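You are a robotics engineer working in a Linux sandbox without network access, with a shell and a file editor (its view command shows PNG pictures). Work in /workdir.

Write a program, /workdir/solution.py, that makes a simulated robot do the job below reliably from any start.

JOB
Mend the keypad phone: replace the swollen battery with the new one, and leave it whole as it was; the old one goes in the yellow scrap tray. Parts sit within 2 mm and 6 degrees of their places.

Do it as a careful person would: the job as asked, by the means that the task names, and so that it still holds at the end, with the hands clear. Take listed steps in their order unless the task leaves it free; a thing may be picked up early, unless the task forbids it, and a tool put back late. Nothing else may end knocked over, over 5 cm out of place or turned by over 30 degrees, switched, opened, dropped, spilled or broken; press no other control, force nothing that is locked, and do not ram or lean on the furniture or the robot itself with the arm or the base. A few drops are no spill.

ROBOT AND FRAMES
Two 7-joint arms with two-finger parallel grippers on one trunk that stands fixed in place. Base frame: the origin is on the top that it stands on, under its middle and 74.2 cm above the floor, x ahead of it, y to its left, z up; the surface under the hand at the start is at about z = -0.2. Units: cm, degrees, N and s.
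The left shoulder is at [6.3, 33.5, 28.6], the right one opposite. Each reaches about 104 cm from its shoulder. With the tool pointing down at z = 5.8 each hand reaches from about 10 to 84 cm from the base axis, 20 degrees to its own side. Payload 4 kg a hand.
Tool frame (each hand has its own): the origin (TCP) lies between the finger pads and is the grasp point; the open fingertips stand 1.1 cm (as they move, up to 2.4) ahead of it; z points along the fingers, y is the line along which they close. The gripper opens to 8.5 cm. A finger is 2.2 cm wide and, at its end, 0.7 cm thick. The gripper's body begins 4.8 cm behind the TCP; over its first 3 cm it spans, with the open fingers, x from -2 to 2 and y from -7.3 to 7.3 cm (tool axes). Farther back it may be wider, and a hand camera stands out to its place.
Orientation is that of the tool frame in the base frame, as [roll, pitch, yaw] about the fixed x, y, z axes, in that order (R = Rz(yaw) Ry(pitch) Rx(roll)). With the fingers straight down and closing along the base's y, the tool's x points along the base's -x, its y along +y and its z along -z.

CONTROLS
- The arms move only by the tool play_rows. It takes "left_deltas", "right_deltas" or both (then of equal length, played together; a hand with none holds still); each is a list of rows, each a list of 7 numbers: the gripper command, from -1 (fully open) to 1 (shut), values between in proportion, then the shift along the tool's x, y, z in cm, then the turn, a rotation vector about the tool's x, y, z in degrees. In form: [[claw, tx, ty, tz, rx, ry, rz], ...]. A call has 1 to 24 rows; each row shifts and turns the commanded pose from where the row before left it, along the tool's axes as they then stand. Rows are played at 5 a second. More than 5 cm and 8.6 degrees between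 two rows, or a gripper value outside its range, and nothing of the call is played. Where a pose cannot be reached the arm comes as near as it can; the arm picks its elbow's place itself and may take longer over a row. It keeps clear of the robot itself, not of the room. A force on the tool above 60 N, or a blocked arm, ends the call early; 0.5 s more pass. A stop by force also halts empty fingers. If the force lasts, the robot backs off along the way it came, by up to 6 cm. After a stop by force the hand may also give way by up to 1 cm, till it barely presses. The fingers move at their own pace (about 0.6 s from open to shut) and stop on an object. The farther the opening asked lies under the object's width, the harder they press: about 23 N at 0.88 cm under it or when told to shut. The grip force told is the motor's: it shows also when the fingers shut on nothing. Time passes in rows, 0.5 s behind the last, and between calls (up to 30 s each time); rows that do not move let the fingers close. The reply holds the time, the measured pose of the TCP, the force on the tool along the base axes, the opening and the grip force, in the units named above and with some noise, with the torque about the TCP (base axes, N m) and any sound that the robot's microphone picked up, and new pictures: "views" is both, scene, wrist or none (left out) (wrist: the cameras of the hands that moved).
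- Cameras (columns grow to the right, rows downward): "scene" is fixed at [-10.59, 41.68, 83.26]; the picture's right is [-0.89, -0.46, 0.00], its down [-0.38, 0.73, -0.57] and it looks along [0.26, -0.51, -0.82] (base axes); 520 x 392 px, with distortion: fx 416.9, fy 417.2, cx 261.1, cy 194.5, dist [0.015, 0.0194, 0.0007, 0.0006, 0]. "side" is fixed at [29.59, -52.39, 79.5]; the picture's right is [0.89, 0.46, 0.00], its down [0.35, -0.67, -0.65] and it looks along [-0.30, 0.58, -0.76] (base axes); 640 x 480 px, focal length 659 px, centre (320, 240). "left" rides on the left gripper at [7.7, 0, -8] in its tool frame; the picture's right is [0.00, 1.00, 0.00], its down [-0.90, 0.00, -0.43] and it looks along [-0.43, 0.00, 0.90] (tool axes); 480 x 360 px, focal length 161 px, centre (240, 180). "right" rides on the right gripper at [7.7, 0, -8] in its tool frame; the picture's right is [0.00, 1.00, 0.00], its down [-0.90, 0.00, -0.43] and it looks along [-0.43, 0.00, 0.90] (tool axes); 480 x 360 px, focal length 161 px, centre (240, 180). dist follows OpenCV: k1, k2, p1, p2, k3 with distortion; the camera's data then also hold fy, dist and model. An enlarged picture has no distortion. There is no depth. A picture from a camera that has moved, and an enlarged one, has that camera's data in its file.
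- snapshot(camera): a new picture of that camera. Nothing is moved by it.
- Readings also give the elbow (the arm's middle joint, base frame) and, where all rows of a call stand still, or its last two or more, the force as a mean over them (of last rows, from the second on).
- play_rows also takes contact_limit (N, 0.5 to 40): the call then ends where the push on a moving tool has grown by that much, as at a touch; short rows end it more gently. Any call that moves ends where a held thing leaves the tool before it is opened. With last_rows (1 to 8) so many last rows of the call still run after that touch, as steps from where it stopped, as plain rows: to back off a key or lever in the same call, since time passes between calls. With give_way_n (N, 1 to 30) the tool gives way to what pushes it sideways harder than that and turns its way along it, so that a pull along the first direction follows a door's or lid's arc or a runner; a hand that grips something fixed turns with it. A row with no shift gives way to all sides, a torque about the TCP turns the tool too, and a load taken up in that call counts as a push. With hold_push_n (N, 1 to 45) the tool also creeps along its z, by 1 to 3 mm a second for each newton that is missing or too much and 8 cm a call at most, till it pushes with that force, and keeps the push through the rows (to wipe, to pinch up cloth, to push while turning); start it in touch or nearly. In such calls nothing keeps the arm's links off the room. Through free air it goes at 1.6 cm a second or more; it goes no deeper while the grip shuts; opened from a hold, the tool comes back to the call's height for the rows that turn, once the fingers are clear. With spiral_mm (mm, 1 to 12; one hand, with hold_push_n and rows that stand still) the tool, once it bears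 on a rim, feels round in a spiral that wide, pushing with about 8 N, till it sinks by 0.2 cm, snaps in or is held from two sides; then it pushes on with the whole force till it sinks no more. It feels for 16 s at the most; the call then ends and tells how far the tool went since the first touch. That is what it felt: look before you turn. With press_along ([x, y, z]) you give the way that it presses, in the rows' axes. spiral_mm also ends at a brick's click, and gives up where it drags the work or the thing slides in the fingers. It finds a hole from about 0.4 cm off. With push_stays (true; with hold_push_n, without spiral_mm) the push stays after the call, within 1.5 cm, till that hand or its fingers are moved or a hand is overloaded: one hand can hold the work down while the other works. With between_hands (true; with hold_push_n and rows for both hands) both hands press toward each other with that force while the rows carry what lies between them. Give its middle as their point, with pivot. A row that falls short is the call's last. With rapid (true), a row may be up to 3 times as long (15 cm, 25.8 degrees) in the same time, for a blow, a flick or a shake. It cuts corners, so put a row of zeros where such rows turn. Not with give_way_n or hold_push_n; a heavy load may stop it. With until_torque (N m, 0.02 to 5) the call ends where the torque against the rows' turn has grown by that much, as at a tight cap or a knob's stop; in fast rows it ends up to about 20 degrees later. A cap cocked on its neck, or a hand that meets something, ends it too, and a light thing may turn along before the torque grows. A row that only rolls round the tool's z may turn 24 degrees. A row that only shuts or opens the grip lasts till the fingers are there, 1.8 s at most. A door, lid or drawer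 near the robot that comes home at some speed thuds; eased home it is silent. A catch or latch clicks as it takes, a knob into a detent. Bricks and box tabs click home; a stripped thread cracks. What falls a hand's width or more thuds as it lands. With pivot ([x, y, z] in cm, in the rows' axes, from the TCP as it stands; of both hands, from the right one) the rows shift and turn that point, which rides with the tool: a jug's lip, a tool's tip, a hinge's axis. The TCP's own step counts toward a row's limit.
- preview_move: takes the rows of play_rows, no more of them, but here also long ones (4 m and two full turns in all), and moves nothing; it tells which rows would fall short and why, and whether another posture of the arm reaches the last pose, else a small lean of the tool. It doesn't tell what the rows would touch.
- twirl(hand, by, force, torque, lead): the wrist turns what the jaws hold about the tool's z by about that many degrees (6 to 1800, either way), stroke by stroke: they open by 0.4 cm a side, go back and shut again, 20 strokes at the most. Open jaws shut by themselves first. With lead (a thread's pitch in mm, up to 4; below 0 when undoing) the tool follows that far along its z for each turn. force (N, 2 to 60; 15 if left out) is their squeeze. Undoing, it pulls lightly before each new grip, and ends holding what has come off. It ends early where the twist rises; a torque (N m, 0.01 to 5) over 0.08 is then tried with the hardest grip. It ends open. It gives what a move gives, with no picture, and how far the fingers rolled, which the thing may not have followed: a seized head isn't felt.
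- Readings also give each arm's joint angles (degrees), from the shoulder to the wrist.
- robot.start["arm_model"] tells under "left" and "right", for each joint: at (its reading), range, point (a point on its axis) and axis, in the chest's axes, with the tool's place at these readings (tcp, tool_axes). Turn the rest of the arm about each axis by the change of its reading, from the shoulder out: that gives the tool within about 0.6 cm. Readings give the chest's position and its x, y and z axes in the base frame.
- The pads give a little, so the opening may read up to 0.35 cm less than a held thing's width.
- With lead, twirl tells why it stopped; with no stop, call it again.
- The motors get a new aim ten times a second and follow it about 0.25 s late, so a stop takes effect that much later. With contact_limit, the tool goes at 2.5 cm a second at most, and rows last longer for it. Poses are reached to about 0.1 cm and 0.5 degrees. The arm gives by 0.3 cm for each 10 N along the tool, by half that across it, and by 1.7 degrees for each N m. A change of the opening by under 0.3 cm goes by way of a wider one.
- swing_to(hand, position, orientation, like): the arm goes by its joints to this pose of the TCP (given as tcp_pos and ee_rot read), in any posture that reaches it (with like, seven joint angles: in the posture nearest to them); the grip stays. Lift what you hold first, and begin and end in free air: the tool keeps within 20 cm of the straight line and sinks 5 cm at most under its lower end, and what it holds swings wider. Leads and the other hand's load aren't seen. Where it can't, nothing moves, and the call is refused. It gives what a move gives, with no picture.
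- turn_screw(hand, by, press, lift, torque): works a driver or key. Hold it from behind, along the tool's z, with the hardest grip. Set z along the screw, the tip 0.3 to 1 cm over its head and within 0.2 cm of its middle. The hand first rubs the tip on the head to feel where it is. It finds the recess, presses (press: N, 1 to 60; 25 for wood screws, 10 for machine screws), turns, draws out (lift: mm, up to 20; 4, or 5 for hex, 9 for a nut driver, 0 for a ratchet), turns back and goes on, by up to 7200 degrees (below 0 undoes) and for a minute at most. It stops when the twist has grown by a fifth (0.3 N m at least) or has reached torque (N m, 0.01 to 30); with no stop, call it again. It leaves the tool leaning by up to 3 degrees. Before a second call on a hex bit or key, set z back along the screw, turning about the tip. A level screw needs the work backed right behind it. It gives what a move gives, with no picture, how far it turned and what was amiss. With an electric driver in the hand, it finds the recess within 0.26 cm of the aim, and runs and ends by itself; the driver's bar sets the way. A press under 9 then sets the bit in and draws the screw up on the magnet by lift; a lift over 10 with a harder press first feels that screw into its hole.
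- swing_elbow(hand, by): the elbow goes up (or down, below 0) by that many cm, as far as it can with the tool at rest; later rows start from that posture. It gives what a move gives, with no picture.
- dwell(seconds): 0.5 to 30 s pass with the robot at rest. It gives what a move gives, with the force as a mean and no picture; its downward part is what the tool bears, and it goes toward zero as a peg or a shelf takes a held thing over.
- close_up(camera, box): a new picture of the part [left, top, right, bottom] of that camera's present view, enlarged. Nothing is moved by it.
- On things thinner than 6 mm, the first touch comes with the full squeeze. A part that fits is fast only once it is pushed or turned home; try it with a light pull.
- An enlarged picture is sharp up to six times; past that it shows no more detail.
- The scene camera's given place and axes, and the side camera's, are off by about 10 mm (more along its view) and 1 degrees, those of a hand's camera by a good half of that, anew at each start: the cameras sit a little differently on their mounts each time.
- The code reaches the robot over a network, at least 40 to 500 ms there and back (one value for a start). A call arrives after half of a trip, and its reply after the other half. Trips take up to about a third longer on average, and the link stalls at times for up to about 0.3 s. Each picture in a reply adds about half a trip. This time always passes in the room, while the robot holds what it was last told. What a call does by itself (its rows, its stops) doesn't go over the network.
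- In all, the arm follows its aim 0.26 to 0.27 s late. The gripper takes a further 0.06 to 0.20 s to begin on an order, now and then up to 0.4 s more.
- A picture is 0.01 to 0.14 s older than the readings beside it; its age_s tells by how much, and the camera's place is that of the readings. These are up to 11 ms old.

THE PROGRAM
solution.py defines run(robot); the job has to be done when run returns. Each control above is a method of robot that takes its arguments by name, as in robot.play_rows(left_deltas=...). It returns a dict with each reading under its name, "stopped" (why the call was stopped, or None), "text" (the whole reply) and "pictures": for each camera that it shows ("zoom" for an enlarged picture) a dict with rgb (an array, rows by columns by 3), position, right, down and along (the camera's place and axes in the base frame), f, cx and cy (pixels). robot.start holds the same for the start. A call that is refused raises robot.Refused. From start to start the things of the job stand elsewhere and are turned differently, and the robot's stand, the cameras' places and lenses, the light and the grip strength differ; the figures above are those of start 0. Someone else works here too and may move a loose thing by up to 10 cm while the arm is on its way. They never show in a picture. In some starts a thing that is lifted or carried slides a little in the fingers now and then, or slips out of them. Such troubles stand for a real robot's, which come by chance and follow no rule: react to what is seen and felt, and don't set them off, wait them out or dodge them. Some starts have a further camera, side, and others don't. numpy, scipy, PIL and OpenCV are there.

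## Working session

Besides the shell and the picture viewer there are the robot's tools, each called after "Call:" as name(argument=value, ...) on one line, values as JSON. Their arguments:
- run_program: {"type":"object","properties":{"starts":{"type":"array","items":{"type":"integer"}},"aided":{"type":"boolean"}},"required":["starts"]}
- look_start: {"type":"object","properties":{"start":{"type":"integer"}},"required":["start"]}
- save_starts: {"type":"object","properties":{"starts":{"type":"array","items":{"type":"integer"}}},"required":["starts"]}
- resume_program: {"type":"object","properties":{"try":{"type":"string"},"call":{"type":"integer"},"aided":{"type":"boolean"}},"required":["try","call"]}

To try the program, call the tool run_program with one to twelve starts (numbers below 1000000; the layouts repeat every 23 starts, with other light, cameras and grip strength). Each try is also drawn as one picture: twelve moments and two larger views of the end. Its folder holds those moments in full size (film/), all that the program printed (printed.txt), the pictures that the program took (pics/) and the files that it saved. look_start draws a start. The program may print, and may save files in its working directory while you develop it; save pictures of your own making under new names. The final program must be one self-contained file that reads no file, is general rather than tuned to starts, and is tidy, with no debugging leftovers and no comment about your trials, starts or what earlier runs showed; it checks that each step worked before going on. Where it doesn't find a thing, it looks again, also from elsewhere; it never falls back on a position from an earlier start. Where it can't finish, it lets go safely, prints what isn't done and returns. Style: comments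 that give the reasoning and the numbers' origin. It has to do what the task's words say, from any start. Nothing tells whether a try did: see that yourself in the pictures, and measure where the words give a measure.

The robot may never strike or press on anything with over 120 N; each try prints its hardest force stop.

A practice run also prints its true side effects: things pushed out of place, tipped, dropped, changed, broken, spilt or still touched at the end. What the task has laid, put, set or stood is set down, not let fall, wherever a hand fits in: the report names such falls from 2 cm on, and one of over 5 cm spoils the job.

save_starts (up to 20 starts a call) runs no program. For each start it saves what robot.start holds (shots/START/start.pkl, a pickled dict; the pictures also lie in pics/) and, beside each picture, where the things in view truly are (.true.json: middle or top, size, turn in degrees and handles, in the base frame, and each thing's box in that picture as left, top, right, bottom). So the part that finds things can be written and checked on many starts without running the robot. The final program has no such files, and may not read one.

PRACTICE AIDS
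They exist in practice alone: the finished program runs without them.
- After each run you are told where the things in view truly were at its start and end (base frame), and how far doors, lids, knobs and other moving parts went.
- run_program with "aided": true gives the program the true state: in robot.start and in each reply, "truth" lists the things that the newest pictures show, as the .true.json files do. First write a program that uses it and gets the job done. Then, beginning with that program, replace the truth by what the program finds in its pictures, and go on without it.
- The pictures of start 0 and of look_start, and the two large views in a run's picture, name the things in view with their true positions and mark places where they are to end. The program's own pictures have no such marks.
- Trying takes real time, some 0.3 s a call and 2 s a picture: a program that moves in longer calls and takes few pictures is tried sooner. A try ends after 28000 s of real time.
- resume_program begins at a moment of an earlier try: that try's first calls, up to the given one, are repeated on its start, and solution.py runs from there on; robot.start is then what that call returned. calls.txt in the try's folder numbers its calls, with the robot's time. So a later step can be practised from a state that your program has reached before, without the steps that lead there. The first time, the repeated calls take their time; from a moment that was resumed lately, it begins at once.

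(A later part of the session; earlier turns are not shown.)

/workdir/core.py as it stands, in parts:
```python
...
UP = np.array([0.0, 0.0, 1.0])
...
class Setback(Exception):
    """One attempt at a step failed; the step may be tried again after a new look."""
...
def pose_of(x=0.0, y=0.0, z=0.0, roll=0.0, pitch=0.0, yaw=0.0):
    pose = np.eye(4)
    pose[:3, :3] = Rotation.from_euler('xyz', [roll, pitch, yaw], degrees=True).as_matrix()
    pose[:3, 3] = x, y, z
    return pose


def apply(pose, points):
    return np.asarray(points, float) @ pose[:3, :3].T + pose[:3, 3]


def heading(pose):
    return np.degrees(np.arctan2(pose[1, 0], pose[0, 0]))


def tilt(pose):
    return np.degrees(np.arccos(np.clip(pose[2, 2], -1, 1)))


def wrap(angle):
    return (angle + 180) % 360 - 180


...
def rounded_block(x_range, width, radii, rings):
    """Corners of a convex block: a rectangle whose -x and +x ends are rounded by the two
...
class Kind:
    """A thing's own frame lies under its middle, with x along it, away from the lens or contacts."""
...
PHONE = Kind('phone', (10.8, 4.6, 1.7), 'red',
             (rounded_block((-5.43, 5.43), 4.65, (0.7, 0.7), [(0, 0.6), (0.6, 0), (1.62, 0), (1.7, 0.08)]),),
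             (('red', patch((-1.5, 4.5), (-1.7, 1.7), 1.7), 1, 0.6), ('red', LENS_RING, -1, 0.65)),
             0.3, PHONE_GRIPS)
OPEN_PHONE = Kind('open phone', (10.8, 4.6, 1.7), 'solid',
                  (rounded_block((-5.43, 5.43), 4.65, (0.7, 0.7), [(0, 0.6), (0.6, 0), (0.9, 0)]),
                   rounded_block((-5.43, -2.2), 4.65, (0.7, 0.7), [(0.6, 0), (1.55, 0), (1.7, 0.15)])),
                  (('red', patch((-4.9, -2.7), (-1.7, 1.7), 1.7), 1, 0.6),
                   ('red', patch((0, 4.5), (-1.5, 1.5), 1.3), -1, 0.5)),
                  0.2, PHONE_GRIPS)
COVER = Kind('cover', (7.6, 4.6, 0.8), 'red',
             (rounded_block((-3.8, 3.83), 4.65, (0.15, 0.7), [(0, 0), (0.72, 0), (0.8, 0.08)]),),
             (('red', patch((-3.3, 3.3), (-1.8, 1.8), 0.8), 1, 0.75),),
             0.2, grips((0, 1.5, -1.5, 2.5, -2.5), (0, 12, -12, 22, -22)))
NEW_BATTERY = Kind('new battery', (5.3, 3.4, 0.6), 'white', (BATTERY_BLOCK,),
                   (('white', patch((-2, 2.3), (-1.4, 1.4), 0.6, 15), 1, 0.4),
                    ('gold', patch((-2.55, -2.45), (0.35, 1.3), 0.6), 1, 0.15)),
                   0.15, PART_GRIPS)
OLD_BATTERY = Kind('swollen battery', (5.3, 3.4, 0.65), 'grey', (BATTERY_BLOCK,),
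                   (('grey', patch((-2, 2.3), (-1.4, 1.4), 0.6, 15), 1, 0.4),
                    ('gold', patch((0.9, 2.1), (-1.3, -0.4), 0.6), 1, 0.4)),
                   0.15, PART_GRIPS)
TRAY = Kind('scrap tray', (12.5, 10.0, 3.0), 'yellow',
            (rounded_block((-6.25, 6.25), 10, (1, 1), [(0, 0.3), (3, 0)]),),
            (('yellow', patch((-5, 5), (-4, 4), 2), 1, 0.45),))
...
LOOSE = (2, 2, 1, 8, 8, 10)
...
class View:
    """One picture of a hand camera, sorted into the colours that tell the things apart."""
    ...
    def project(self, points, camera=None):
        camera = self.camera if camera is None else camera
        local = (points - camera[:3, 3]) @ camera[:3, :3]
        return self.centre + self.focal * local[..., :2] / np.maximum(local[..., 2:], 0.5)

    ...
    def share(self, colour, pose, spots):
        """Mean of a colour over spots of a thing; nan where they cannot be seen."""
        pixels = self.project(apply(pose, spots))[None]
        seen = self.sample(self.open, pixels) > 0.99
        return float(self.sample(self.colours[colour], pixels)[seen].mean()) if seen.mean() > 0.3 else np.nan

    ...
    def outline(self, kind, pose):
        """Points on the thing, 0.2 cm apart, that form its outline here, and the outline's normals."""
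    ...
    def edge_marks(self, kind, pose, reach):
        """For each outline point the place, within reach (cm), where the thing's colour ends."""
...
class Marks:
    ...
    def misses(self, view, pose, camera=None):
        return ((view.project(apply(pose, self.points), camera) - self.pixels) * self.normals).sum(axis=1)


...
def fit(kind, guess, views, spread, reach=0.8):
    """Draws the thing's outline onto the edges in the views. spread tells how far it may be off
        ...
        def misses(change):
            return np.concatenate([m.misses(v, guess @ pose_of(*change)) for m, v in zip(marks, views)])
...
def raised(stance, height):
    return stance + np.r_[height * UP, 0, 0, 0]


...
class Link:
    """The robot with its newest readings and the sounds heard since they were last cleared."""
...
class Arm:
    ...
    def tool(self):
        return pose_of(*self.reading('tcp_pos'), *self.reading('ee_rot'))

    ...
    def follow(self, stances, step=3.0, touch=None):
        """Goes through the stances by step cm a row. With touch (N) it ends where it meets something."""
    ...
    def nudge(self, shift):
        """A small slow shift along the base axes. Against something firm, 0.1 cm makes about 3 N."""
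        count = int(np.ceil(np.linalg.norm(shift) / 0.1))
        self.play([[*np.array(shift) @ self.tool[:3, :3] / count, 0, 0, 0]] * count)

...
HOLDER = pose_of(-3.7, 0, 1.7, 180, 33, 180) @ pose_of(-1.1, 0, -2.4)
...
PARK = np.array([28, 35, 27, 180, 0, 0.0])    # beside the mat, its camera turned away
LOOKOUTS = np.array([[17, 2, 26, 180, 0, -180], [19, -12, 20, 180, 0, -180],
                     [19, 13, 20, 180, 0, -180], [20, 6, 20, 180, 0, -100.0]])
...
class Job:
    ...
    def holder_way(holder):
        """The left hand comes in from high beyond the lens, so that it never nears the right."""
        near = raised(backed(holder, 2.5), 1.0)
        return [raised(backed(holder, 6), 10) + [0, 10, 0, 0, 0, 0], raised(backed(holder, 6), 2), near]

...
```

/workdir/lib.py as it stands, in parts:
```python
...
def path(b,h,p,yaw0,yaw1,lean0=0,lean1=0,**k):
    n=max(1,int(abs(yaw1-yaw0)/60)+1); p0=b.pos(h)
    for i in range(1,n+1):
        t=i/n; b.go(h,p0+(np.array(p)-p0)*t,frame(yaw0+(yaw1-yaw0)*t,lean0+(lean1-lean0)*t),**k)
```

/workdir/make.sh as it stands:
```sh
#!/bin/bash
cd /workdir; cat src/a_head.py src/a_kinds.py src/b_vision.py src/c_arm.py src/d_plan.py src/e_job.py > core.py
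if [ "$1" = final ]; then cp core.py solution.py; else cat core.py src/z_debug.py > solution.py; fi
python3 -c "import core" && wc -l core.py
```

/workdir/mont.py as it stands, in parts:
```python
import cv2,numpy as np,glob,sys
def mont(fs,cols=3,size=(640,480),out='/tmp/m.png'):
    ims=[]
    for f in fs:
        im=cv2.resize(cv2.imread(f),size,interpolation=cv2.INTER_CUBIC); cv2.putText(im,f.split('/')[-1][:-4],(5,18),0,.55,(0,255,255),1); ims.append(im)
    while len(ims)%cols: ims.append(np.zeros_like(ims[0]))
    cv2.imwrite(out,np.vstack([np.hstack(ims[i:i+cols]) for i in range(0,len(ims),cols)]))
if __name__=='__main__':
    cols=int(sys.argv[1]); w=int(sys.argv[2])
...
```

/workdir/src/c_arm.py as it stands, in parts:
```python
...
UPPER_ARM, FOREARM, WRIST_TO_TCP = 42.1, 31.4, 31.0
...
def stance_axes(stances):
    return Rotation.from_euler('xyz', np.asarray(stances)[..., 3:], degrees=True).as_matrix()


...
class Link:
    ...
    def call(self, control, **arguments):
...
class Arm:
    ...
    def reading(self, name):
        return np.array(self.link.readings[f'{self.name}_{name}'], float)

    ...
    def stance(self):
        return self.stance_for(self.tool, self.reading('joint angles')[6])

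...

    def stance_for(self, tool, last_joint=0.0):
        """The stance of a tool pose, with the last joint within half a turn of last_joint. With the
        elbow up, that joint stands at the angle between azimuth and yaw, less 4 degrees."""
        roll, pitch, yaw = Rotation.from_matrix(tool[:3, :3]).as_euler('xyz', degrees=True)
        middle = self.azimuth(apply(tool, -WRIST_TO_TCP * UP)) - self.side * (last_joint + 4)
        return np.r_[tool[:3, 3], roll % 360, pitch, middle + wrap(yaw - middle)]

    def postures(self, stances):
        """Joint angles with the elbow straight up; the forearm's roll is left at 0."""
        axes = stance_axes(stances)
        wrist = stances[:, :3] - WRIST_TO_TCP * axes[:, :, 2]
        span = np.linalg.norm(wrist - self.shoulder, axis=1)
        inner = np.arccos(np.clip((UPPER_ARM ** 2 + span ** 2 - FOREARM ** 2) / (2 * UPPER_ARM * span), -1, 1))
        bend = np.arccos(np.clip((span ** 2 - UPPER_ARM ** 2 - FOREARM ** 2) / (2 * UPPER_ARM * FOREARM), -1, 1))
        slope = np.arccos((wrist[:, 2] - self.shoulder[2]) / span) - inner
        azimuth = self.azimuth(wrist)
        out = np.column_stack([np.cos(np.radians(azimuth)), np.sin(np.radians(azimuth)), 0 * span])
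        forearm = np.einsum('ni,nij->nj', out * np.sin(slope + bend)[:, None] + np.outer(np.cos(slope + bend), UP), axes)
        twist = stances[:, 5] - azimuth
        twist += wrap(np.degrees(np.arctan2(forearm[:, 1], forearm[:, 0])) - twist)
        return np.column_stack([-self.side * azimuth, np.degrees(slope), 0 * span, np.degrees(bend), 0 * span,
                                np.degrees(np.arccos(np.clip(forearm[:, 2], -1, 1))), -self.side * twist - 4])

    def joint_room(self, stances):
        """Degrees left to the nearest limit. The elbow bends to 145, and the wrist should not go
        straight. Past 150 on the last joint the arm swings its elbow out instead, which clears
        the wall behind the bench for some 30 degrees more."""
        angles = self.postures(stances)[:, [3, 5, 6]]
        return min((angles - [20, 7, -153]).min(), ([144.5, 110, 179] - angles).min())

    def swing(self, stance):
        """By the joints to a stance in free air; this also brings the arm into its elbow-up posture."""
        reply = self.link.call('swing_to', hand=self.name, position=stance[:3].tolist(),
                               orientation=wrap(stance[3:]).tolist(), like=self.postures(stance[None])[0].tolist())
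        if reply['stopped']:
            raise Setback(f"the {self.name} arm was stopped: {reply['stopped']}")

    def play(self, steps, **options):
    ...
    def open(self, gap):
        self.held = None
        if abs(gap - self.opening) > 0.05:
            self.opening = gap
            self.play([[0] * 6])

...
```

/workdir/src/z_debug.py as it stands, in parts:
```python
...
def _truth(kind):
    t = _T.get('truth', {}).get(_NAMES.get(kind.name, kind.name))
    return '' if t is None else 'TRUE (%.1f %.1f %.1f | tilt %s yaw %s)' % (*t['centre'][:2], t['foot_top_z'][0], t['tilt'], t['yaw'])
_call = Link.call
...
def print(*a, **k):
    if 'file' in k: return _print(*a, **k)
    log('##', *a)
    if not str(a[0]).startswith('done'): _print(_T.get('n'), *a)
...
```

```bash
cd /workdir; grep -l "pop" runs/*/printed.txt; for f in $(grep -l "pop" runs/*/printed.txt | tail -1); do cut -c1-220 $f | head -50; ls $(dirname $f); done; grep -l "33" e*.py; cat e12.py | head -50
```

```text
runs/007_start3/printed.txt
runs/014_start2/printed.txt
  T [('red keypa', 17.2, -2.8, 0.9, -110.0, 0), ('new batte', 12.5, -17.0, 1.5, -90.0, 0), ('battery c', 16.7, -4.3, 1.3, -110.0, 0)]
2.4 r go: 26.92 -14.1 29.96 | -179.9 0.2 180.0 |F 0.3 0.6 -0.9 |gap 8.5 0.1 |J 135 -23 69 111 22 77 107 
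like [ 48.22   15.068 -20.    124.09    7.635  41.969 176.713] 0.0015616906762546793
7.4 r swing: 18.96 -5.0 14.99 | -179.9 0.3 -110.2 |F 0.5 -0.5 -0.6 |gap 8.5 0.1 |J 45 15 -23 124 9 41 174 
8.8 r jaw 5.60: 19.03 -4.98 14.99 | 179.9 0.0 -110.1 |F -0.2 1.2 -0.2 |gap 5.6 0.0 
10.3 r go: 16.48 -4.55 5.11 | 179.9 0.0 -110.2 |F -0.5 -0.2 0.0 |gap 5.6 0.0 |J 53 30 -21 131 28 22 151 
11.4 r fine1: 16.63 -4.44 2.61 | 179.9 0.0 -109.6 |F 0.2 -0.4 0.4 |gap 5.6 0.0 
12.7 r jaw 3.60: 16.62 -4.46 2.6 | 179.9 0.0 -109.6 |F 0.8 -0.7 0.2 |gap 4.59 29.5 
14.6 r go: 16.35 -5.99 3.14 | -179.7 0.3 -114.0 |F 0.5 -1.3 -0.8 |gap 4.59 29.8 |J 58 32 -14 135 32 15 144 
16.8 r go: 16.27 -5.94 2.62 | -179.8 0.2 -114.0 |F -0.7 -0.6 -0.6 |gap 4.59 29.6 |J 58 33 -13 135 32 14 143 stopped in row 7 (right hand): the force on the tool changed by as much as was asked; the commanded pose now lie
17.9 r jaw 5.60: 16.29 -5.94 2.61 | 179.9 -0.2 -114.0 |F 0.4 0.1 -0.3 |gap 5.63 0.1 
  T [('red keypa', 17.0, -4.4, 0.9, -115.0, 0), ('new batte', 12.5, -17.0, 1.5, -90.0, 0), ('battery c', 16.4, -5.8, 1.3, -115.0, 0)]
19.1 r fine1: 15.71 -7.08 3.28 | -179.8 0.3 -114.0 |F 0.8 0.8 -0.3 |gap 5.63 0.0 
20.8 l jaw 0.30: 37.08 6.36 26.91 | 180.0 0.0 180.0 |F -0.3 0.7 0.4 |gap 0.25 0.0 
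22.6 l go: 26.91 13.96 28.03 | -179.9 0.2 -180.0 |F 0.0 0.2 0.7 |gap 0.25 0.0 |J 31 -1 -10 112 0 68 138 
like [ 35.088  21.37   -0.    138.456 -69.57   34.903 -36.403] 0.0038775219964514674
32.3 l swing: 20.26 2.61 12.27 | 180.0 32.9 64.8 |F -0.7 1.3 -0.2 |gap 0.25 0.1 |J 35 21 0 138 -69 35 -36 
33.8 l go: 18.53 -1.05 5.04 | 180.0 33.0 65.2 |F 0.7 0.1 -0.2 |gap 0.25 0.1 |J 41 36 -3 139 -104 30 -5 
34.7 l fine1: 18.53 -1.11 4.68 | -180.0 32.9 65.2 |F -0.1 1.1 0.4 |gap 0.25 0.1 
36.6 l go: 18.6 -1.13 4.33 | 180.0 33.0 65.2 |F -0.2 -0.2 -0.4 |gap 0.25 0.1 |J 41 38 -2 139 -106 31 -3 stopped in row 6 (left hand): the force on the tool changed by as much as was asked; the commanded pose now lies on 
37.5 l press: 18.61 -1.15 4.32 | 179.9 33.1 65.1 |F 0.6 -0.4 2.4 |gap 0.25 0.1 
38.9 r jaw 3.60: 15.72 -7.06 3.28 | -179.7 0.2 -114.0 |F 1.0 -0.5 -0.1 |gap 4.58 28.9 
  T [('red keypa', 17.0, -4.4, 0.8, -114.0, 0), ('new batte', 12.5, -17.0, 1.5, -90.0, 0), ('battery c', 16.3, -5.8, 1.3, -115.0, 0)]
40.7 r pull [0.2, 0.0, 3.5]: 15.72 -7.05 3.28 | -179.7 0.3 -113.9 |F -1.0 0.1 0.5 |gap 4.58 29.8 
41.6 r pull [-0.8, 0.0, 3.0]: 15.72 -7.06 3.3 | -179.7 0.1 -113.9 |F 0.6 0.7 0.5 |gap 4.58 29.3 
43.3 r pull [0.4, -2.4, 4.8]: 15.72 -7.07 3.36 | -179.8 -0.2 -113.9 |F -0.7 1.1 -2.9 |gap 4.58 28.8 
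44.2 r pull [0.5, -1.3, 4.1]: 15.74 -7.06 3.39 | -179.8 -0.2 -113.9 |F -1.4 1.4 -4.8 |gap 4.58 28.8 
45.2 r pull [1.8, -0.8, 4.8]: 15.73 -7.04 3.48 | -179.9 -0.4 -113.8 |F -1.5 -0.2 -5.9 |gap 4.58 29.3 
46.1 r pull [0.3, 0.2, 5.4]: 15.67 -7.02 3.49 | -179.8 -0.3 -113.9 |F -0.5 0.4 -5.5 |gap 4.58 29.3 
47.9 r pull [1.0, 0.5, 4.2]: 15.75 -7.11 3.76 | -179.8 0.3 -114.0 |F -0.1 -0.2 1.3 |gap 4.58 29.4  heard: pop
48.8 r pull [-0.4, -0.9, 2.3]: 15.74 -7.1 3.76 | -179.8 0.3 -113.9 |F -0.2 0.3 1.0 |gap 4.58 29.4 
49.8 r pull [0.7, 3.3, 9.5]: 15.7 -7.06 3.78 | -179.8 0.3 -114.0 |F -0.4 -1.0 -0.7 |gap 4.58 28.9 
50.7 r pull [0.3, 1.3, 4.7]: 15.7 -7.09 3.81 | -179.8 0.2 -114.0 |F -0.2 0.2 -1.1 |gap 4.58 29.0 
51.6 r go: 15.65 -7.34 4.58 | -180.0 -0.9 -113.9 |F -0.6 -1.0 -5.4 |gap 4.58 29.4 |J 54 29 -19 136 30 18 146 
  T [('red keypa', 16.6, -4.3, 0.9, -112.0, 0), ('new batte', 12.5, -17.0, 1.5, -90.0, 0), ('battery c', 16.2, -6.1, 2.6, -114.0, 3)]
calls.txt
film.png
printed.txt
shots.pkl
solution.py
e10.py
e11.py
def run(robot):
    b=Bot(robot); b.grip['right']=claw(2.5); b.grip['left']=claw(.3)
    b.go('right',b.pos('right')+Z*2)
    path(b,'right',[13.3,14,6.8],-112,-125)
    b.go('right',[13.3,14,3.4]); b.go('right',[13.3,14,1.5],step=.1,contact_limit=3)
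    b.jaw('right',4.4); b.go('right',[13.3,14,12]); tp(b,'battery cover'); b.zoom('right',[13.3,14,.5],9)
    path(b,'right',[18,-3,10],-125,-125);b.zoom('right',[16.7,-4.1,1],6.5)
    path(b,'right',[28,-20,28],-125,-170); b.go('right',[32,-32,28])
    b.jaw('left',4.6)
    path(b,'left',[18,5,20],-20,-90); b.go('left',[12.5,-17,8]); b.zoom('left',[12.5,-17,1.5],5)
    c,yaw,ax=tp(b,'new battery','left'); R=frame(yaw)
    fine(b,'left',c+Z*3.6,R,.06)
    b.jaw('left',2.5,2); b.zoom('left',c+Z*1.8,4)
    rel(b,'left',[0,0,1.5]); 
    c,yaw,ax=tp(b,'red keypad phone','left'); R=frame(yaw)
    b.go('left',c+ax*1.45+Z*5,R); fine(b,'left',c+ax*1.45+Z*4.3,R,.04);  b.zoom('left',c+Z*1.8,6); tp(b,'new battery','left')
    b.dump()
```

```bash
cd /workdir; cat > /tmp/sub.py <<'E'
def sub(f,a,b):
    f='/workdir/src/'+f; s=open(f).read(); assert s.count(a)==1,(f,a,s.count(a)); open(f,'w').write(s.replace(a,b))
E
python3 - <<'E'
import sys; sys.path.insert(0,'/tmp')
from sub import sub
s=open('src/c_arm.py').read()
a=s.index('    def postures'); b=s.index('    def joint_room')
s=s[:a]+'''    def postures(self, stances):
        """Joint angles with the elbow straight up."""
        axes = stance_axes(stances)
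        wrist = stances[:, :3] - WRIST_TO_TCP * axes[:, :, 2]
        span = np.linalg.norm(wrist - self.shoulder, axis=1)
        inner = np.arccos(np.clip((UPPER_ARM ** 2 + span ** 2 - FOREARM ** 2) / (2 * UPPER_ARM * span), -1, 1))
        bend = np.arccos(np.clip((span ** 2 - UPPER_ARM ** 2 - FOREARM ** 2) / (2 * UPPER_ARM * FOREARM), -1, 1))
        slope = np.arccos((wrist[:, 2] - self.shoulder[2]) / span) - inner
        azimuth = np.radians(self.azimuth(wrist))
        # The forearm's axes: its z runs along it, its y along the elbow's hinge.
        forearm = Rotation.from_euler('ZY', np.column_stack([azimuth, slope + bend])).as_matrix()
        roll, pitch, spin = Rotation.from_matrix(forearm.transpose(0, 2, 1) @ axes).as_euler('ZYZ', degrees=True).T
        twist = stances[:, 5] - np.degrees(azimuth)
        twist += wrap(180 - spin - twist)
        return np.column_stack([-self.side * np.degrees(azimuth), np.degrees(slope), 0 * span, np.degrees(bend),
                                self.side * roll, pitch, -self.side * twist - 4])

'''+s[b:]
open('src/c_arm.py','w').write(s)
E
cp core.py /tmp/core_old.py; ./make.sh; cat > /tmp/r.py <<'E'
import sys; sys.path.insert(0,'/workdir')
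from core import *
import pickle, core_old
np.set_printoptions(precision=1,suppress=True,linewidth=200)
class R: pass
R.start=pickle.load(open(f'/workdir/shots/0/start.pkl','rb')); job=Job(R); old=core_old.Job(R)
def fk(name,q):
    m=R.start['arm_model'][name]; T=np.eye(4)
    for p,a,d in zip(m['point'],m['axis'],np.array(q)-m['at']):
        A=np.eye(4); A[:3,:3]=Rotation.from_rotvec(np.array(a)/np.linalg.norm(a)*d,degrees=True).as_matrix(); A[:3,3]=p-A[:3,:3]@p; T=T@A
    E=np.eye(4); E[:3,:3]=np.array(m['tool_axes']).T; E[:3,3]=m['tcp']; E=T@E; return E[:3,3]+[0,0,28.58],Rotation.from_matrix(E[:3,:3]).as_euler('xyz',degrees=True)
h=job.left.stance_for(pose_of(16.6,-4.8,yaw=-115)@HOLDER)
w=np.array([*job.holder_way(h),h,LOOKOUTS[0],PARK])
for arm,o in((job.left,old.left),(job.right,old.right)):
  for st in w:
    st=st*[1,arm.side,1,1,1,arm.side]; q=arm.postures(st[None])[0]; print(st,q,o.postures(st[None])[0][5:],*fk(arm.name,q))
E
python3 /tmp/r.py
```

```text
1234 core.py
[ 19.7  11.9  19.3 180.   33.   65. ] [ 15.6   4.1   0.  139.5 -43.3  51.6 -52.5] [ 51.6 -52.5] [19.7 11.8 19.3] [-177.4   32.9   69.8]
[ 19.7   1.9  11.3 180.   33.   65. ] [ 37.2  23.3   0.  139.  -74.8  33.5 -36.5] [ 33.5 -36.5] [19.7  1.8 11.3] [-177.4   32.9   69.8]
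[ 18.9   0.1   7.4 180.   33.   65. ] [ 41.2  31.6   0.  140.  -93.   31.6 -19.6] [ 31.6 -19.6] [18.9  0.1  7.4] [-177.4   32.9   69.8]
[ 18.3  -1.1   4.3 180.   33.   65. ] [  44.    38.2    0.   139.9 -106.2   32.4   -7.3] [32.4 -7.3] [18.3 -1.1  4.3] [-177.4   32.9   69.8]
[  17.    2.   26.  180.    0. -180.] [ 70.5   6.2   0.  109.2  -0.   64.6 105.5] [ 64.6 105.5] [16.9  1.9 26. ] [ 180.    0. -176.]
[ 28.  35.  27. 180.   0.   0.] [ -5.2  -9.4   0.  122.1  -0.   67.3   1.2] [67.3  1.2] [28.  34.9 27. ] [-180.    0.    4.]
[ 19.7 -11.9  19.3 180.   33.  -65. ] [ 15.6   4.1   0.  139.5 -43.3  51.6 -52.5] [ 51.6 -52.5] [ 19.7 -11.8  19.3] [177.4  32.9 -69.8]
[ 19.7  -1.9  11.3 180.   33.  -65. ] [ 37.2  23.3   0.  139.  -74.8  33.5 -36.5] [ 33.5 -36.5] [19.7 -1.8 11.3] [177.4  32.9 -69.8]
[ 18.9  -0.1   7.4 180.   33.  -65. ] [ 41.2  31.6   0.  140.  -93.   31.6 -19.6] [ 31.6 -19.6] [18.9 -0.1  7.4] [177.4  32.9 -69.8]
[ 18.3   1.1   4.3 180.   33.  -65. ] [  44.    38.2    0.   139.9 -106.2   32.4   -7.3] [32.4 -7.3] [18.3  1.1  4.3] [177.4  32.9 -69.8]
[ 17.  -2.  26. 180.   0. 180.] [ 70.5   6.2   0.  109.2  -0.   64.6 105.5] [ 64.6 105.5] [16.9 -1.9 26. ] [180.   0. 176.]
[ 28. -35.  27. 180.   0.  -0.] [ -5.2  -9.4   0.  122.1   0.   67.3   1.2] [67.3  1.2] [ 28.1 -34.9  27. ] [180.  -0.  -4.]
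```

```bash
cd /workdir; python3 - <<'E'
import sys; sys.path.insert(0,'/tmp')
from sub import sub
sub('c_arm.py','-self.side * twist - 4])','-self.side * twist])')
sub('c_arm.py','''    def stance_for(self, tool, last_joint=0.0):''','''    def stance_for(self, tool, last_joint=15.0):''')
sub('c_arm.py','between azimuth and yaw, less 4 degrees."""','between azimuth and yaw."""')
sub('c_arm.py','self.side * (last_joint + 4)','self.side * last_joint')
sub('c_arm.py','[20, 7, -153]).min(), ([144.5, 110, 179]','[20, 7, -150]).min(), ([144.5, 110, 183]')
sub('c_arm.py','''        reply = self.link.call('swing_to', hand=self.name, position=stance[:3].tolist(),
                               orientation=wrap(stance[3:]).tolist(), like=self.postures(stance[None])[0].tolist())
        if reply['stopped']:
            raise Setback(f"the {self.name} arm was stopped: {reply['stopped']}")
''','''        posture = self.postures(stance[None])[0]
        self.link.call('swing_to', hand=self.name, position=stance[:3].tolist(),
                       orientation=wrap(stance[3:]).tolist(), like=posture.tolist())
        if abs(self.reading('joint angles') - posture).max() > 15:
            raise Setback(f'the {self.name} arm did not come into its posture')
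''')
E
./make.sh; cat > /tmp/show.py <<'E'
import sys,pickle; sys.path.insert(0,'/workdir')
from core import *
import core
KINDS={k.name:k for k in (PHONE,OPEN_PHONE,COVER,NEW_BATTERY,OLD_BATTERY,TRAY)}
def load(run):
    S=pickle.load(open(f'/workdir/runs/{run}/shots.pkl','rb'))
    for s in S: s['pic']['rgb']=cv2.imdecode(s['pic']['rgb'],1)
    return S
def view(s): return View(s['pic'],s['tool'],s['gap'],s['mount'])
def draw(s,fits=None,img=None,k=1):
    v=view(s); im=(s['pic']['rgb'][...,::-1] if img is None else img).copy(); im=cv2.resize(im,None,fx=k,fy=k,interpolation=cv2.INTER_CUBIC)
    for name,pose in (s['fits'] if fits is None else fits):
        if pose is None: continue
        for p in v.project(apply(pose,v.outline(KINDS[name],pose)[0])): cv2.circle(im,tuple(int(x) for x in p*k),1,(0,255,0),-1)
    return im
def sheet(ims,cols=3,w=480,out='/tmp/m.png'):
    ims=[cv2.resize(i,(w,w*3//4),interpolation=cv2.INTER_AREA) for i in ims]
    ims+= [0*ims[0]]*(-len(ims)%cols)
    cv2.imwrite(out,np.vstack([np.hstack(ims[i:i+cols]) for i in range(0,len(ims),cols)]))
if __name__=='__main__':
    S=load(sys.argv[1]); ims=[]
    for n in sys.argv[2:]:
        im=draw(S[int(n)]); cv2.putText(im,n,(5,25),0,.9,(255,255,255),2); ims.append(im)
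    sheet(ims,cols=min(3,len(ims)) if len(ims)!=4 else 2,w=480 if len(ims)>4 or len(ims)==3 else 640)
E
python3 /tmp/show.py 022_start48 9 10 12 13 16 17
```

```text
1235 core.py
```

View /tmp/m.png

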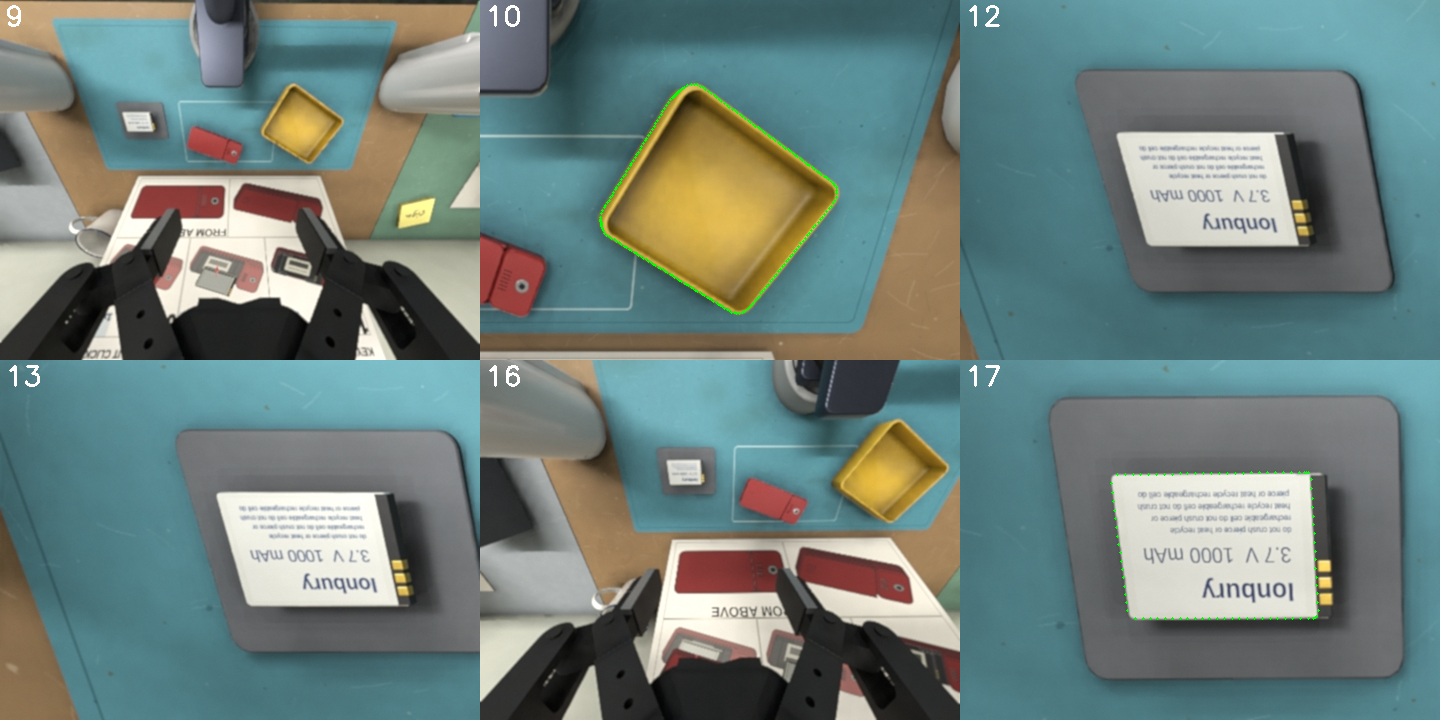

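Call:
run_program(starts=[48], aided=true)

```text
start 48: the program ran to its end; ended at 406 s after 243 calls; force stops 0; side effects: none; picture: runs/023_start48/film.png
truly, at the start (base frame, cm): red keypad phone middle [17.2, -2.8, 0.9], turned -110.0 degrees; new battery middle [12.5, -17.0, 1.5], turned -90.0 degrees; battery cover middle [16.7, -4.3, 1.3], turned -110.0 degrees; scrap top [13.3, 14.0, 0.4], turned -120.0 degrees; enamel mug middle [37.0, -31.0, 3.8], turned -125.0 degrees; leaflet middle [34.1, 0.0, 13.1], turned -90.0 degrees; yellow scrap tray middle [13.3, 14.0, 1.5], turned -120.0 degrees; bench supply middle [12.9, -51.5, 6.6], turned -90.0 degrees
truly, at the end (base frame, cm): red keypad phone middle [4.4, 18.6, 0.9], turned -117.0 degrees; new battery middle [12.5, -17.0, 1.5], turned -90.0 degrees; battery cover middle [3.6, 17.2, 1.3], turned -117.0 degrees; scrap top [-1.7, 23.5, 0.4], turned -115.0 degrees; enamel mug middle [37.0, -31.0, 3.8], turned -125.0 degrees; bench supply middle [12.9, -51.5, 6.6], turned -90.0 degrees; sticky notes middle [35.0, 48.0, 0.3], turned -73.0 degrees; leaflet middle [34.1, 0.0, 13.1], turned -90.0 degrees; yellow scrap tray middle [-1.7, 23.5, 1.5], turned -115.0 degrees; back shell middle [4.2, 57.5, 1.4], turned -90.0 degrees; red plug middle [-5.5, -47.0, 0.3], turned 0.0 degrees
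94 the cover did not come down on a flat place
115 the scrap tray is not to be seen
133 the scrap tray is not to be seen
151 the scrap tray is not to be seen
169 the scrap tray is not to be seen
187 the scrap tray is not to be seen
205 the scrap tray is not to be seen
223 the scrap tray is not to be seen
241 the scrap tray is not to be seen
241 Giving up (8 attempts failed). Not done: put the swollen battery in the tray; put the new battery in; put the cover on; put the phone back; clear the hands away
cpu 150 looks 135 elbow 28
```

```bash
cd /workdir; awk '/^  7[0-9] /{f=1} /^  100 /{f=0} f' runs/023_start48/log.txt | cut -c1-200; grep -n "LOOK" runs/023_start48/log.txt | sed -n 29,34p; python3 /tmp/show.py 023_start48 29 30
```

```text
  70 121s r play_ 15.52 -7.68 3.25 | -180.0 -0.1 -115.0 |F -0.2 |g 5.73 0.1 |J 61 30 -9 138 23 12 151 |ex 16 
  71 122s r play_ 15.43 -7.77 3.23 | -180.0 -0.1 -115.0 |F 0.7 |g 5.73 0.0 |J 61 30 -9 138 23 12 151 |ex 16 
  72 124s r play_ 15.49 -7.84 3.25 | -180.0 -0.1 -115.0 |F 1.0 |g 4.64 27.2 |J 61 30 -9 138 23 12 151 |ex 16 
  73 125s l play_ 27.97 34.97 26.99 | -179.8 0.0 0.1 |F 0.3 |g 1.65 0.2 |J -4 -9 0 122 0 67 4 |ex 0 
  74 128s l swing 19.77 11.67 19.38 | -179.9 33.0 65.2 |F -0.4 |g 1.65 0.1 |J 13 4 -2 139 -43 51 -49 |ex 8 
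  75 136s l play_ 18.78 -0.44 6.71 | -179.9 32.9 65.1 |F 0.0 |g 1.65 0.0 |J 30 34 -15 139 -97 22 -11 |ex 26 
  76 137s l play_ 18.42 -1.35 5.02 | -179.9 33.0 65.0 |F 0.0 |g 1.65 0.0 |J 34 37 -12 139 -106 24 -3 |ex 27 
  77 139s l play_ 18.4 -1.32 4.77 | -179.9 32.9 65.1 |F 0.0 |g 1.65 0.0 |J 34 38 -12 139 -108 24 -1 |ex 27 
  78 140s l play_ 18.4 -1.37 4.47 | -179.9 32.9 65.1 |F 0.3 |g 1.65 0.0 |J 35 38 -11 139 -109 25 0 |ex 27 
  79 141s l play_ 18.4 -1.36 4.34 | 179.6 33.2 64.8 |F 0.3 |g 1.65 0.2 |J 36 39 -10 139 -110 26 1 |ex 27 stopped in row 3 (left hand): touch
    LOWER 0.028075697770506558 0.0s
  80 142s l play_ 18.39 -1.36 4.34 | 179.5 33.2 64.8 |F 2.2 |g 1.65 0.0 |J 36 39 -10 139 -111 26 2 |ex 27 
  81 143s r play_ 15.44 -7.88 3.34 | -179.9 -0.5 -115.0 |F -4.1 |g 4.64 27.0 |J 61 30 -10 138 23 13 151 |ex 16 
  82 144s r play_ 15.47 -7.89 3.47 | -179.9 -0.6 -114.9 |F -4.7 |g 4.62 27.0 |J 61 30 -10 138 23 13 151 |ex 16 
  83 145s r play_ 15.45 -7.89 3.66 | -179.9 -0.6 -114.9 |F -5.0 |g 4.62 26.9 |J 60 29 -10 138 23 13 151 |ex 16 
  84 146s r play_ 15.49 -7.91 3.85 | -179.8 -0.7 -114.8 |F -5.1 |g 4.62 26.6 |J 60 29 -11 138 23 14 152 |ex 17 
  85 147s r play_ 15.48 -7.86 4.0 | -179.8 -0.6 -114.9 |F -6.4 |g 4.62 27.3 |J 60 29 -11 138 23 15 152 |ex 16 
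  86 148s r play_ 15.48 -7.86 4.23 | -179.8 -0.7 -114.8 |F -5.4 |g 4.62 26.5 |J 59 28 -12 137 22 15 152 |ex 16 
  87 152s l play_ 19.7 11.59 19.15 | -179.8 32.7 65.4 |F -0.6 |g 1.65 0.0 |J 14 4 -1 139 -43 50 -49 |ex 9 
  88 155s l swing 28.0 35.01 27.01 | 179.9 0.1 0.0 |F -0.1 |g 1.65 0.1 |J -4 -9 0 122 0 67 5 |ex 0 
  89 156s r play_ 15.44 -7.75 4.51 | 180.0 -0.1 -115.0 |F -0.6 |g 4.62 27.2 |J 59 28 -12 138 22 15 152 |ex 16 
  90 LOOK #30 phone
    FIT phone (16.85 -5.12 1.18 | -0.0 -0.1 -115.4) from (16.68 -5.02 1.28 | 0.0 0.0 -114.9) TRUE (16.7 -5.0 0.3 | tilt 6 yaw -115.0) match 0.45 shows 0.13
    PHONE_HANGS_ON False 0.5s
  91 163s r play_ 15.41 -7.82 5.05 | 180.0 -0.2 -115.0 |F 0.4 |g 4.62 26.1 |J 58 27 -13 137 22 16 152 |ex 16 
  92 168s r play_ 11.73 9.83 5.7 | -179.8 0.1 -115.0 |F -0.5 |g 4.62 26.6 |J 70 38 -16 107 17 36 146 |ex 14 
  93 171s r play_ 3.06 16.11 5.14 | 179.8 0.2 -115.0 |F 8.0 |g 4.62 27.1 |J 83 43 -16 96 16 42 137 |ex 10 
  94 173s r play_ 3.04 16.08 5.15 | 179.6 0.2 -115.0 |F 1.6 |g 4.62 26.5 |J 82 43 -16 96 16 42 137 |ex 9 stopped in row 4 (right hand): touch
    LOWER 2.820011847827493 0.0s
## the cover did not come down on a flat place
  95 174s r play_ 3.03 16.13 5.17 | -180.0 -0.1 -115.0 |F 0.3 |g 4.62 27.0 |J 83 43 -16 95 16 43 137 |ex 10 stopped in row 3 (right hand): touch
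    LOWER 2.8476328198030054 0.0s
  96 175s r play_ 3.07 16.04 5.18 | -180.0 -0.1 -115.0 |F -0.5 |g 5.5 0.2 |J 83 43 -16 95 16 42 137 |ex 10 
  97 177s r play_ 3.01 16.0 11.11 | -180.0 -0.1 -115.0 |F 0.0 |g 5.5 0.0 |J 81 38 -19 93 15 51 139 |ex 10 
## done: take the cover off
  98 181s r play_ 16.99 -2.05 25.99 | 179.5 0.3 179.9 |F -0.2 |g 5.5 0.0 |J 62 6 -8 109 1 64 108 |ex 8 
  99 LOOK #31 scrap tray
    SEE scrap tray None TRUE (-1.7 23.5 0.0 | tilt 0 yaw -115.0) 
92:  65 LOOK #28 scrap tray
96:  68 LOOK #29 phone
120:  90 LOOK #30 phone
135:  99 LOOK #31 scrap tray
138:  101 LOOK #32 None
139:  102 LOOK #33 scrap tray
```

View /tmp/m.png

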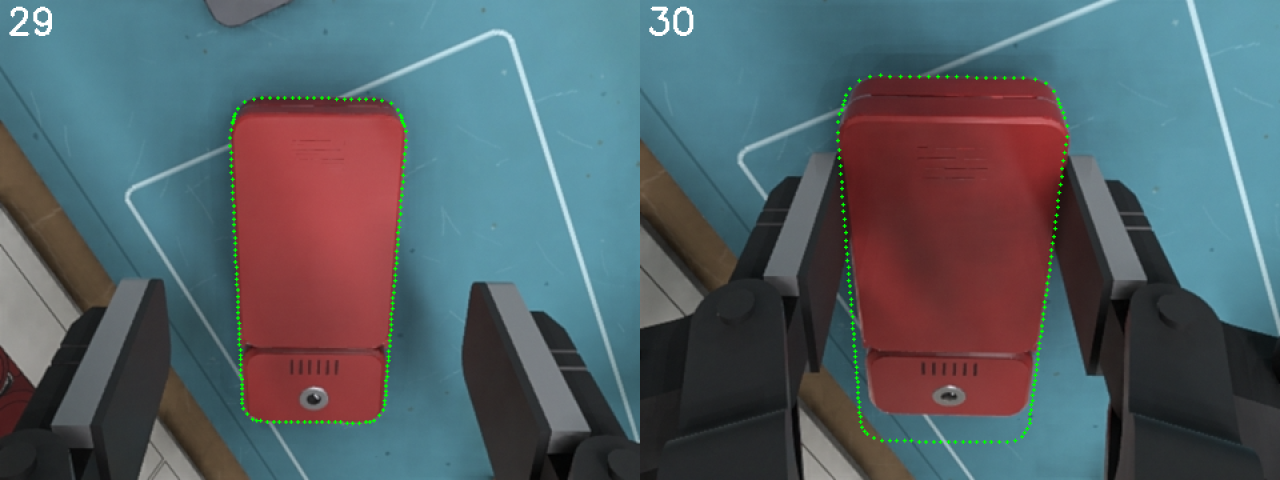

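```bash
cd /workdir; sed -n 76,82p runs/023_start48/calls.txt | cut -c1-160; cat > /tmp/x_head.py <<'E'
np.set_printoptions(precision=2,suppress=True,linewidth=200)
def mk(robot):
    link=Link(robot); arms=[]
    for n in('left','right'):
        a=Arm.__new__(Arm); a.link,a.name,a.side=link,n,1 if n=='left' else -1; a.shoulder=np.array([6.0,33.0*a.side,28.6]); a.held=None; a.opening=8.5; arms.append(a)
    return link,*arms
def st(tag,link):
    r=link.readings; print(tag,'L',*r['left_tcp_pos'],'F',*r['left_force'],'| R',*r['right_tcp_pos'],'F',*r['right_force'],'T %.2f'%np.linalg.norm(r['right_torque']),link.heard); link.heard=''
def tr(robot):
    r=robot.snapshot(camera='right'); print([(t['name'][:9],t['centre'],t['tilt'],t['yaw']) for t in r['truth'] if 'phone' in t['name'] or 'batter' in t['name']])
E
cat > /tmp/x.py <<'E'
def run(robot):
    link,left,right=mk(robot); left.opening=1.6; right.opening=3.6
    r=link.call('play_rows',left_deltas=[[1-1.6/4.25,0,0,0,0,0,0]]*5,hold_push_n=25,push_stays=True,press_along=(-UP@left.tool[:3,:3]).tolist()); print(r['text'][-300:]); st('hold',link)
    for i in range(8):
        right.nudge(0.15*UP); h=link.heard; st('pull',link)
        if 'pop' in h: break
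    tr(robot)
    left.follow([raised(left.stance,.8)],step=.2); st('off',link); tr(robot)
E
cat core.py /tmp/x_head.py /tmp/x.py > solution.py
```

```text
76 137.4 s play_rows
77 138.6 s play_rows
78 139.8 s play_rows
79 141.2 s play_rows
80 142.0 s play_rows
81 143.1 s play_rows
82 144.1 s play_rows
```

Call:
resume_program(try="023_start48", call=79, aided=true)

```text
start 48: the program ran to its end; ended at 146 s after 6 calls; force stops 0; side effects: kp body is still touched; kp door is still touched; picture: runs/024_start48/film.png
truly, at the start (base frame, cm): red keypad phone middle [17.2, -2.8, 0.9], turned -110.0 degrees; new battery middle [12.5, -17.0, 1.5], turned -90.0 degrees; battery cover middle [16.7, -4.3, 1.3], turned -110.0 degrees; scrap top [13.3, 14.0, 0.4], turned -120.0 degrees; enamel mug middle [37.0, -31.0, 3.8], turned -125.0 degrees; leaflet middle [34.1, 0.0, 13.1], turned -90.0 degrees; yellow scrap tray middle [13.3, 14.0, 1.5], turned -120.0 degrees; bench supply middle [12.9, -51.5, 6.6], turned -90.0 degrees
truly, at the end (base frame, cm): red keypad phone middle [16.8, -4.9, 0.8], turned -115.0 degrees; new battery middle [12.5, -17.0, 1.5], turned -90.0 degrees; battery cover middle [16.1, -6.3, 1.5], turned -115.0 degrees; scrap top [13.3, 14.0, 0.4], turned -120.0 degrees; leaflet middle [34.1, 0.0, 13.1], turned -90.0 degrees; yellow scrap tray middle [13.3, 14.0, 1.5], turned -120.0 degrees; enamel mug middle [37.0, -31.0, 3.8], turned -125.0 degrees; bench supply middle [12.9, -51.5, 6.6], turned -90.0 degrees
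4.62
right_finger_force: 26.8
right_joint angles: [61.5, 30.7, -10.2, 139.0, 26.4, 11.8, 148.9]
right_elbow: [16.8, -14.57, 64.83]
left joints allow a turn about the tool's z of: [180.0, -240.0]
chest position: [0.0, -0.0, 28.58]
chest axes: [[1.0, 0.0, 0.0001], [0.0, 1.0, 0.0], [-0.0001, 0.0, 1.0]]
hold L 18.36 -1.39 4.29 F 0.3 3.2 23.1 | R 15.41 -7.81 3.16 F -0.8 -1.0 0.5 T 0.05 
pull L 18.37 -1.39 4.29 F 0.6 3.9 27.3 | R 15.42 -7.8 3.16 F -0.6 0.9 0.5 T 0.05 
pull L 18.42 -1.41 4.3 F 1.9 3.9 26.5 | R 15.44 -7.78 3.43 F -0.1 -0.4 -0.2 T 0.03 heard: pop
[('red keypa', [16.8, -4.9, 0.8], 0, -115.0), ('new batte', [12.5, -17.0, 1.5], 0, -90.0), ('battery c', [16.1, -6.3, 1.5], 0, -115.0)]
off L 18.39 -1.36 4.33 F 1.1 0.6 4.8 | R 15.43 -7.77 3.42 F -0.6 -0.9 -0.3 T 0.01 
[('red keypa', [16.8, -4.9, 0.8], 0, -115.0), ('new batte', [12.5, -17.0, 1.5], 0, -90.0), ('battery c', [16.1, -6.3, 1.5], 0, -115.0)]
```

```bash
cd /workdir; cat > /tmp/s.py <<'E'
import sys; sys.path.insert(0,'/tmp')
from show import *
np.set_printoptions(precision=2,suppress=True,linewidth=200)
S=load('022_start46')+load('022_start48')
def tp(s,n):
    t=s['truth'].get(n); return t and pose_of(*t['centre'][:2],t['foot_top_z'][0],yaw=t['yaw'])
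T=[(view(s),tp(s,'yellow scrap tray')) for s in S if s['kind']=='scrap tray' and tp(s,'yellow scrap tray') is not None and not np.allclose(s['mount'],np.eye(4))]
print(len(T),[s['truth']['yellow scrap tray'] for s in S if s['kind']=='scrap tray'][0])
T=T[:3]+T[-4:]
def cost(p):
    k=Kind('t',(p[0],p[1],p[2]),'yellow',(rounded_block((-p[0]/2,p[0]/2),p[1],(p[3],p[3]),[(0,p[4]),(p[2],0)]),))
    return np.mean([np.mean(np.minimum(abs(v.edge_marks(k,t,.4).misses(v,t)),.3)) for v,t in T])
from scipy.optimize import minimize
r=minimize(cost,[12.5,10,3,1,.3],method='Nelder-Mead',options=dict(maxfev=250,initial_simplex=[12.5,10,3,1,.3]+np.vstack([np.zeros(5),np.eye(5)*.3]))); print(r.x,r.fun,cost([12.5,10,3,1,.3]))
for s in S:
    if s['kind']=='new battery':
        v=view(s); t=pose_of(12.5,-17,1.2,yaw=-90); p,m=fit(NEW_BATTERY,t,[v],LOOSE); print(p[:3,3],tilt(p),m,[v.share(c,p,sp) for c,sp,_,_ in NEW_BATTERY.signs],s['pose'][:3,3],heading(s['pose']))
E
python3 /tmp/s.py; python3 /tmp/show.py 023_start48 31 32 33 35
```

```text
18 {'name': 'yellow scrap tray', 'centre': [5.0, 14.7, 1.5], 'size': [12.5, 10.0, 3.0], 'yaw': -126.0, 'tilt': 0, 'foot_top_z': [0.0, 3.0]}
[12.75 10.07  2.67  1.08  0.42] 0.07410431952623608 0.11775851601448024
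[ 12.64 -17.13   1.3 ] 7.547112456092383 1.0 [0.9788947105407715, 0.0] [ 12.8  -17.95   0.  ] 89.99999999999999
[ 12.5 -17.    1.2] 0.0 0.0 [nan, nan] [ 25.   -17.95   0.  ] 89.99999999999999
[ 12.64 -17.13   1.31] 7.524838674582292 1.0 [0.9802104830741882, 0.0] [ 12.8  -19.95   0.  ] 89.99999999999999
[ 12.5 -17.    1.2] 0.0 0.0 [nan, nan] [ 25.   -15.95   0.  ] 89.99999999999999
[ 12.65 -17.02   1.23] 7.64963757267575 1.0 [0.9671780467033386, 0.14892444014549255] [ 12.6  -17.35   0.  ] 89.99999999999999
[ 12.5  -16.88   1.61] 7.672033585066732 1.0 [0.996062159538269, 0.0] [ 12.65 -17.75   0.  ] 89.99999999999999
[ 12.5  -16.87   1.63] 7.603590737925873 1.0 [0.996855616569519, 0.0] [ 12.65 -19.75   0.  ] 89.99999999999999
[ 12.5 -17.    1.2] 0.0 0.0 [nan, nan] [ 5.65 30.25  0.  ] 6.000000000000001
[ 12.5  -16.93   1.53] 7.6536649911532955 1.0 [0.9926404356956482, 0.0] [ 12.65 -15.75   0.  ] 89.99999999999999
[ 12.52 -16.96   1.35] 7.594407555848686 1.0 [0.9919065833091736, 0.39151129126548767] [ 12.65 -17.35   0.  ] 89.99999999999999
```

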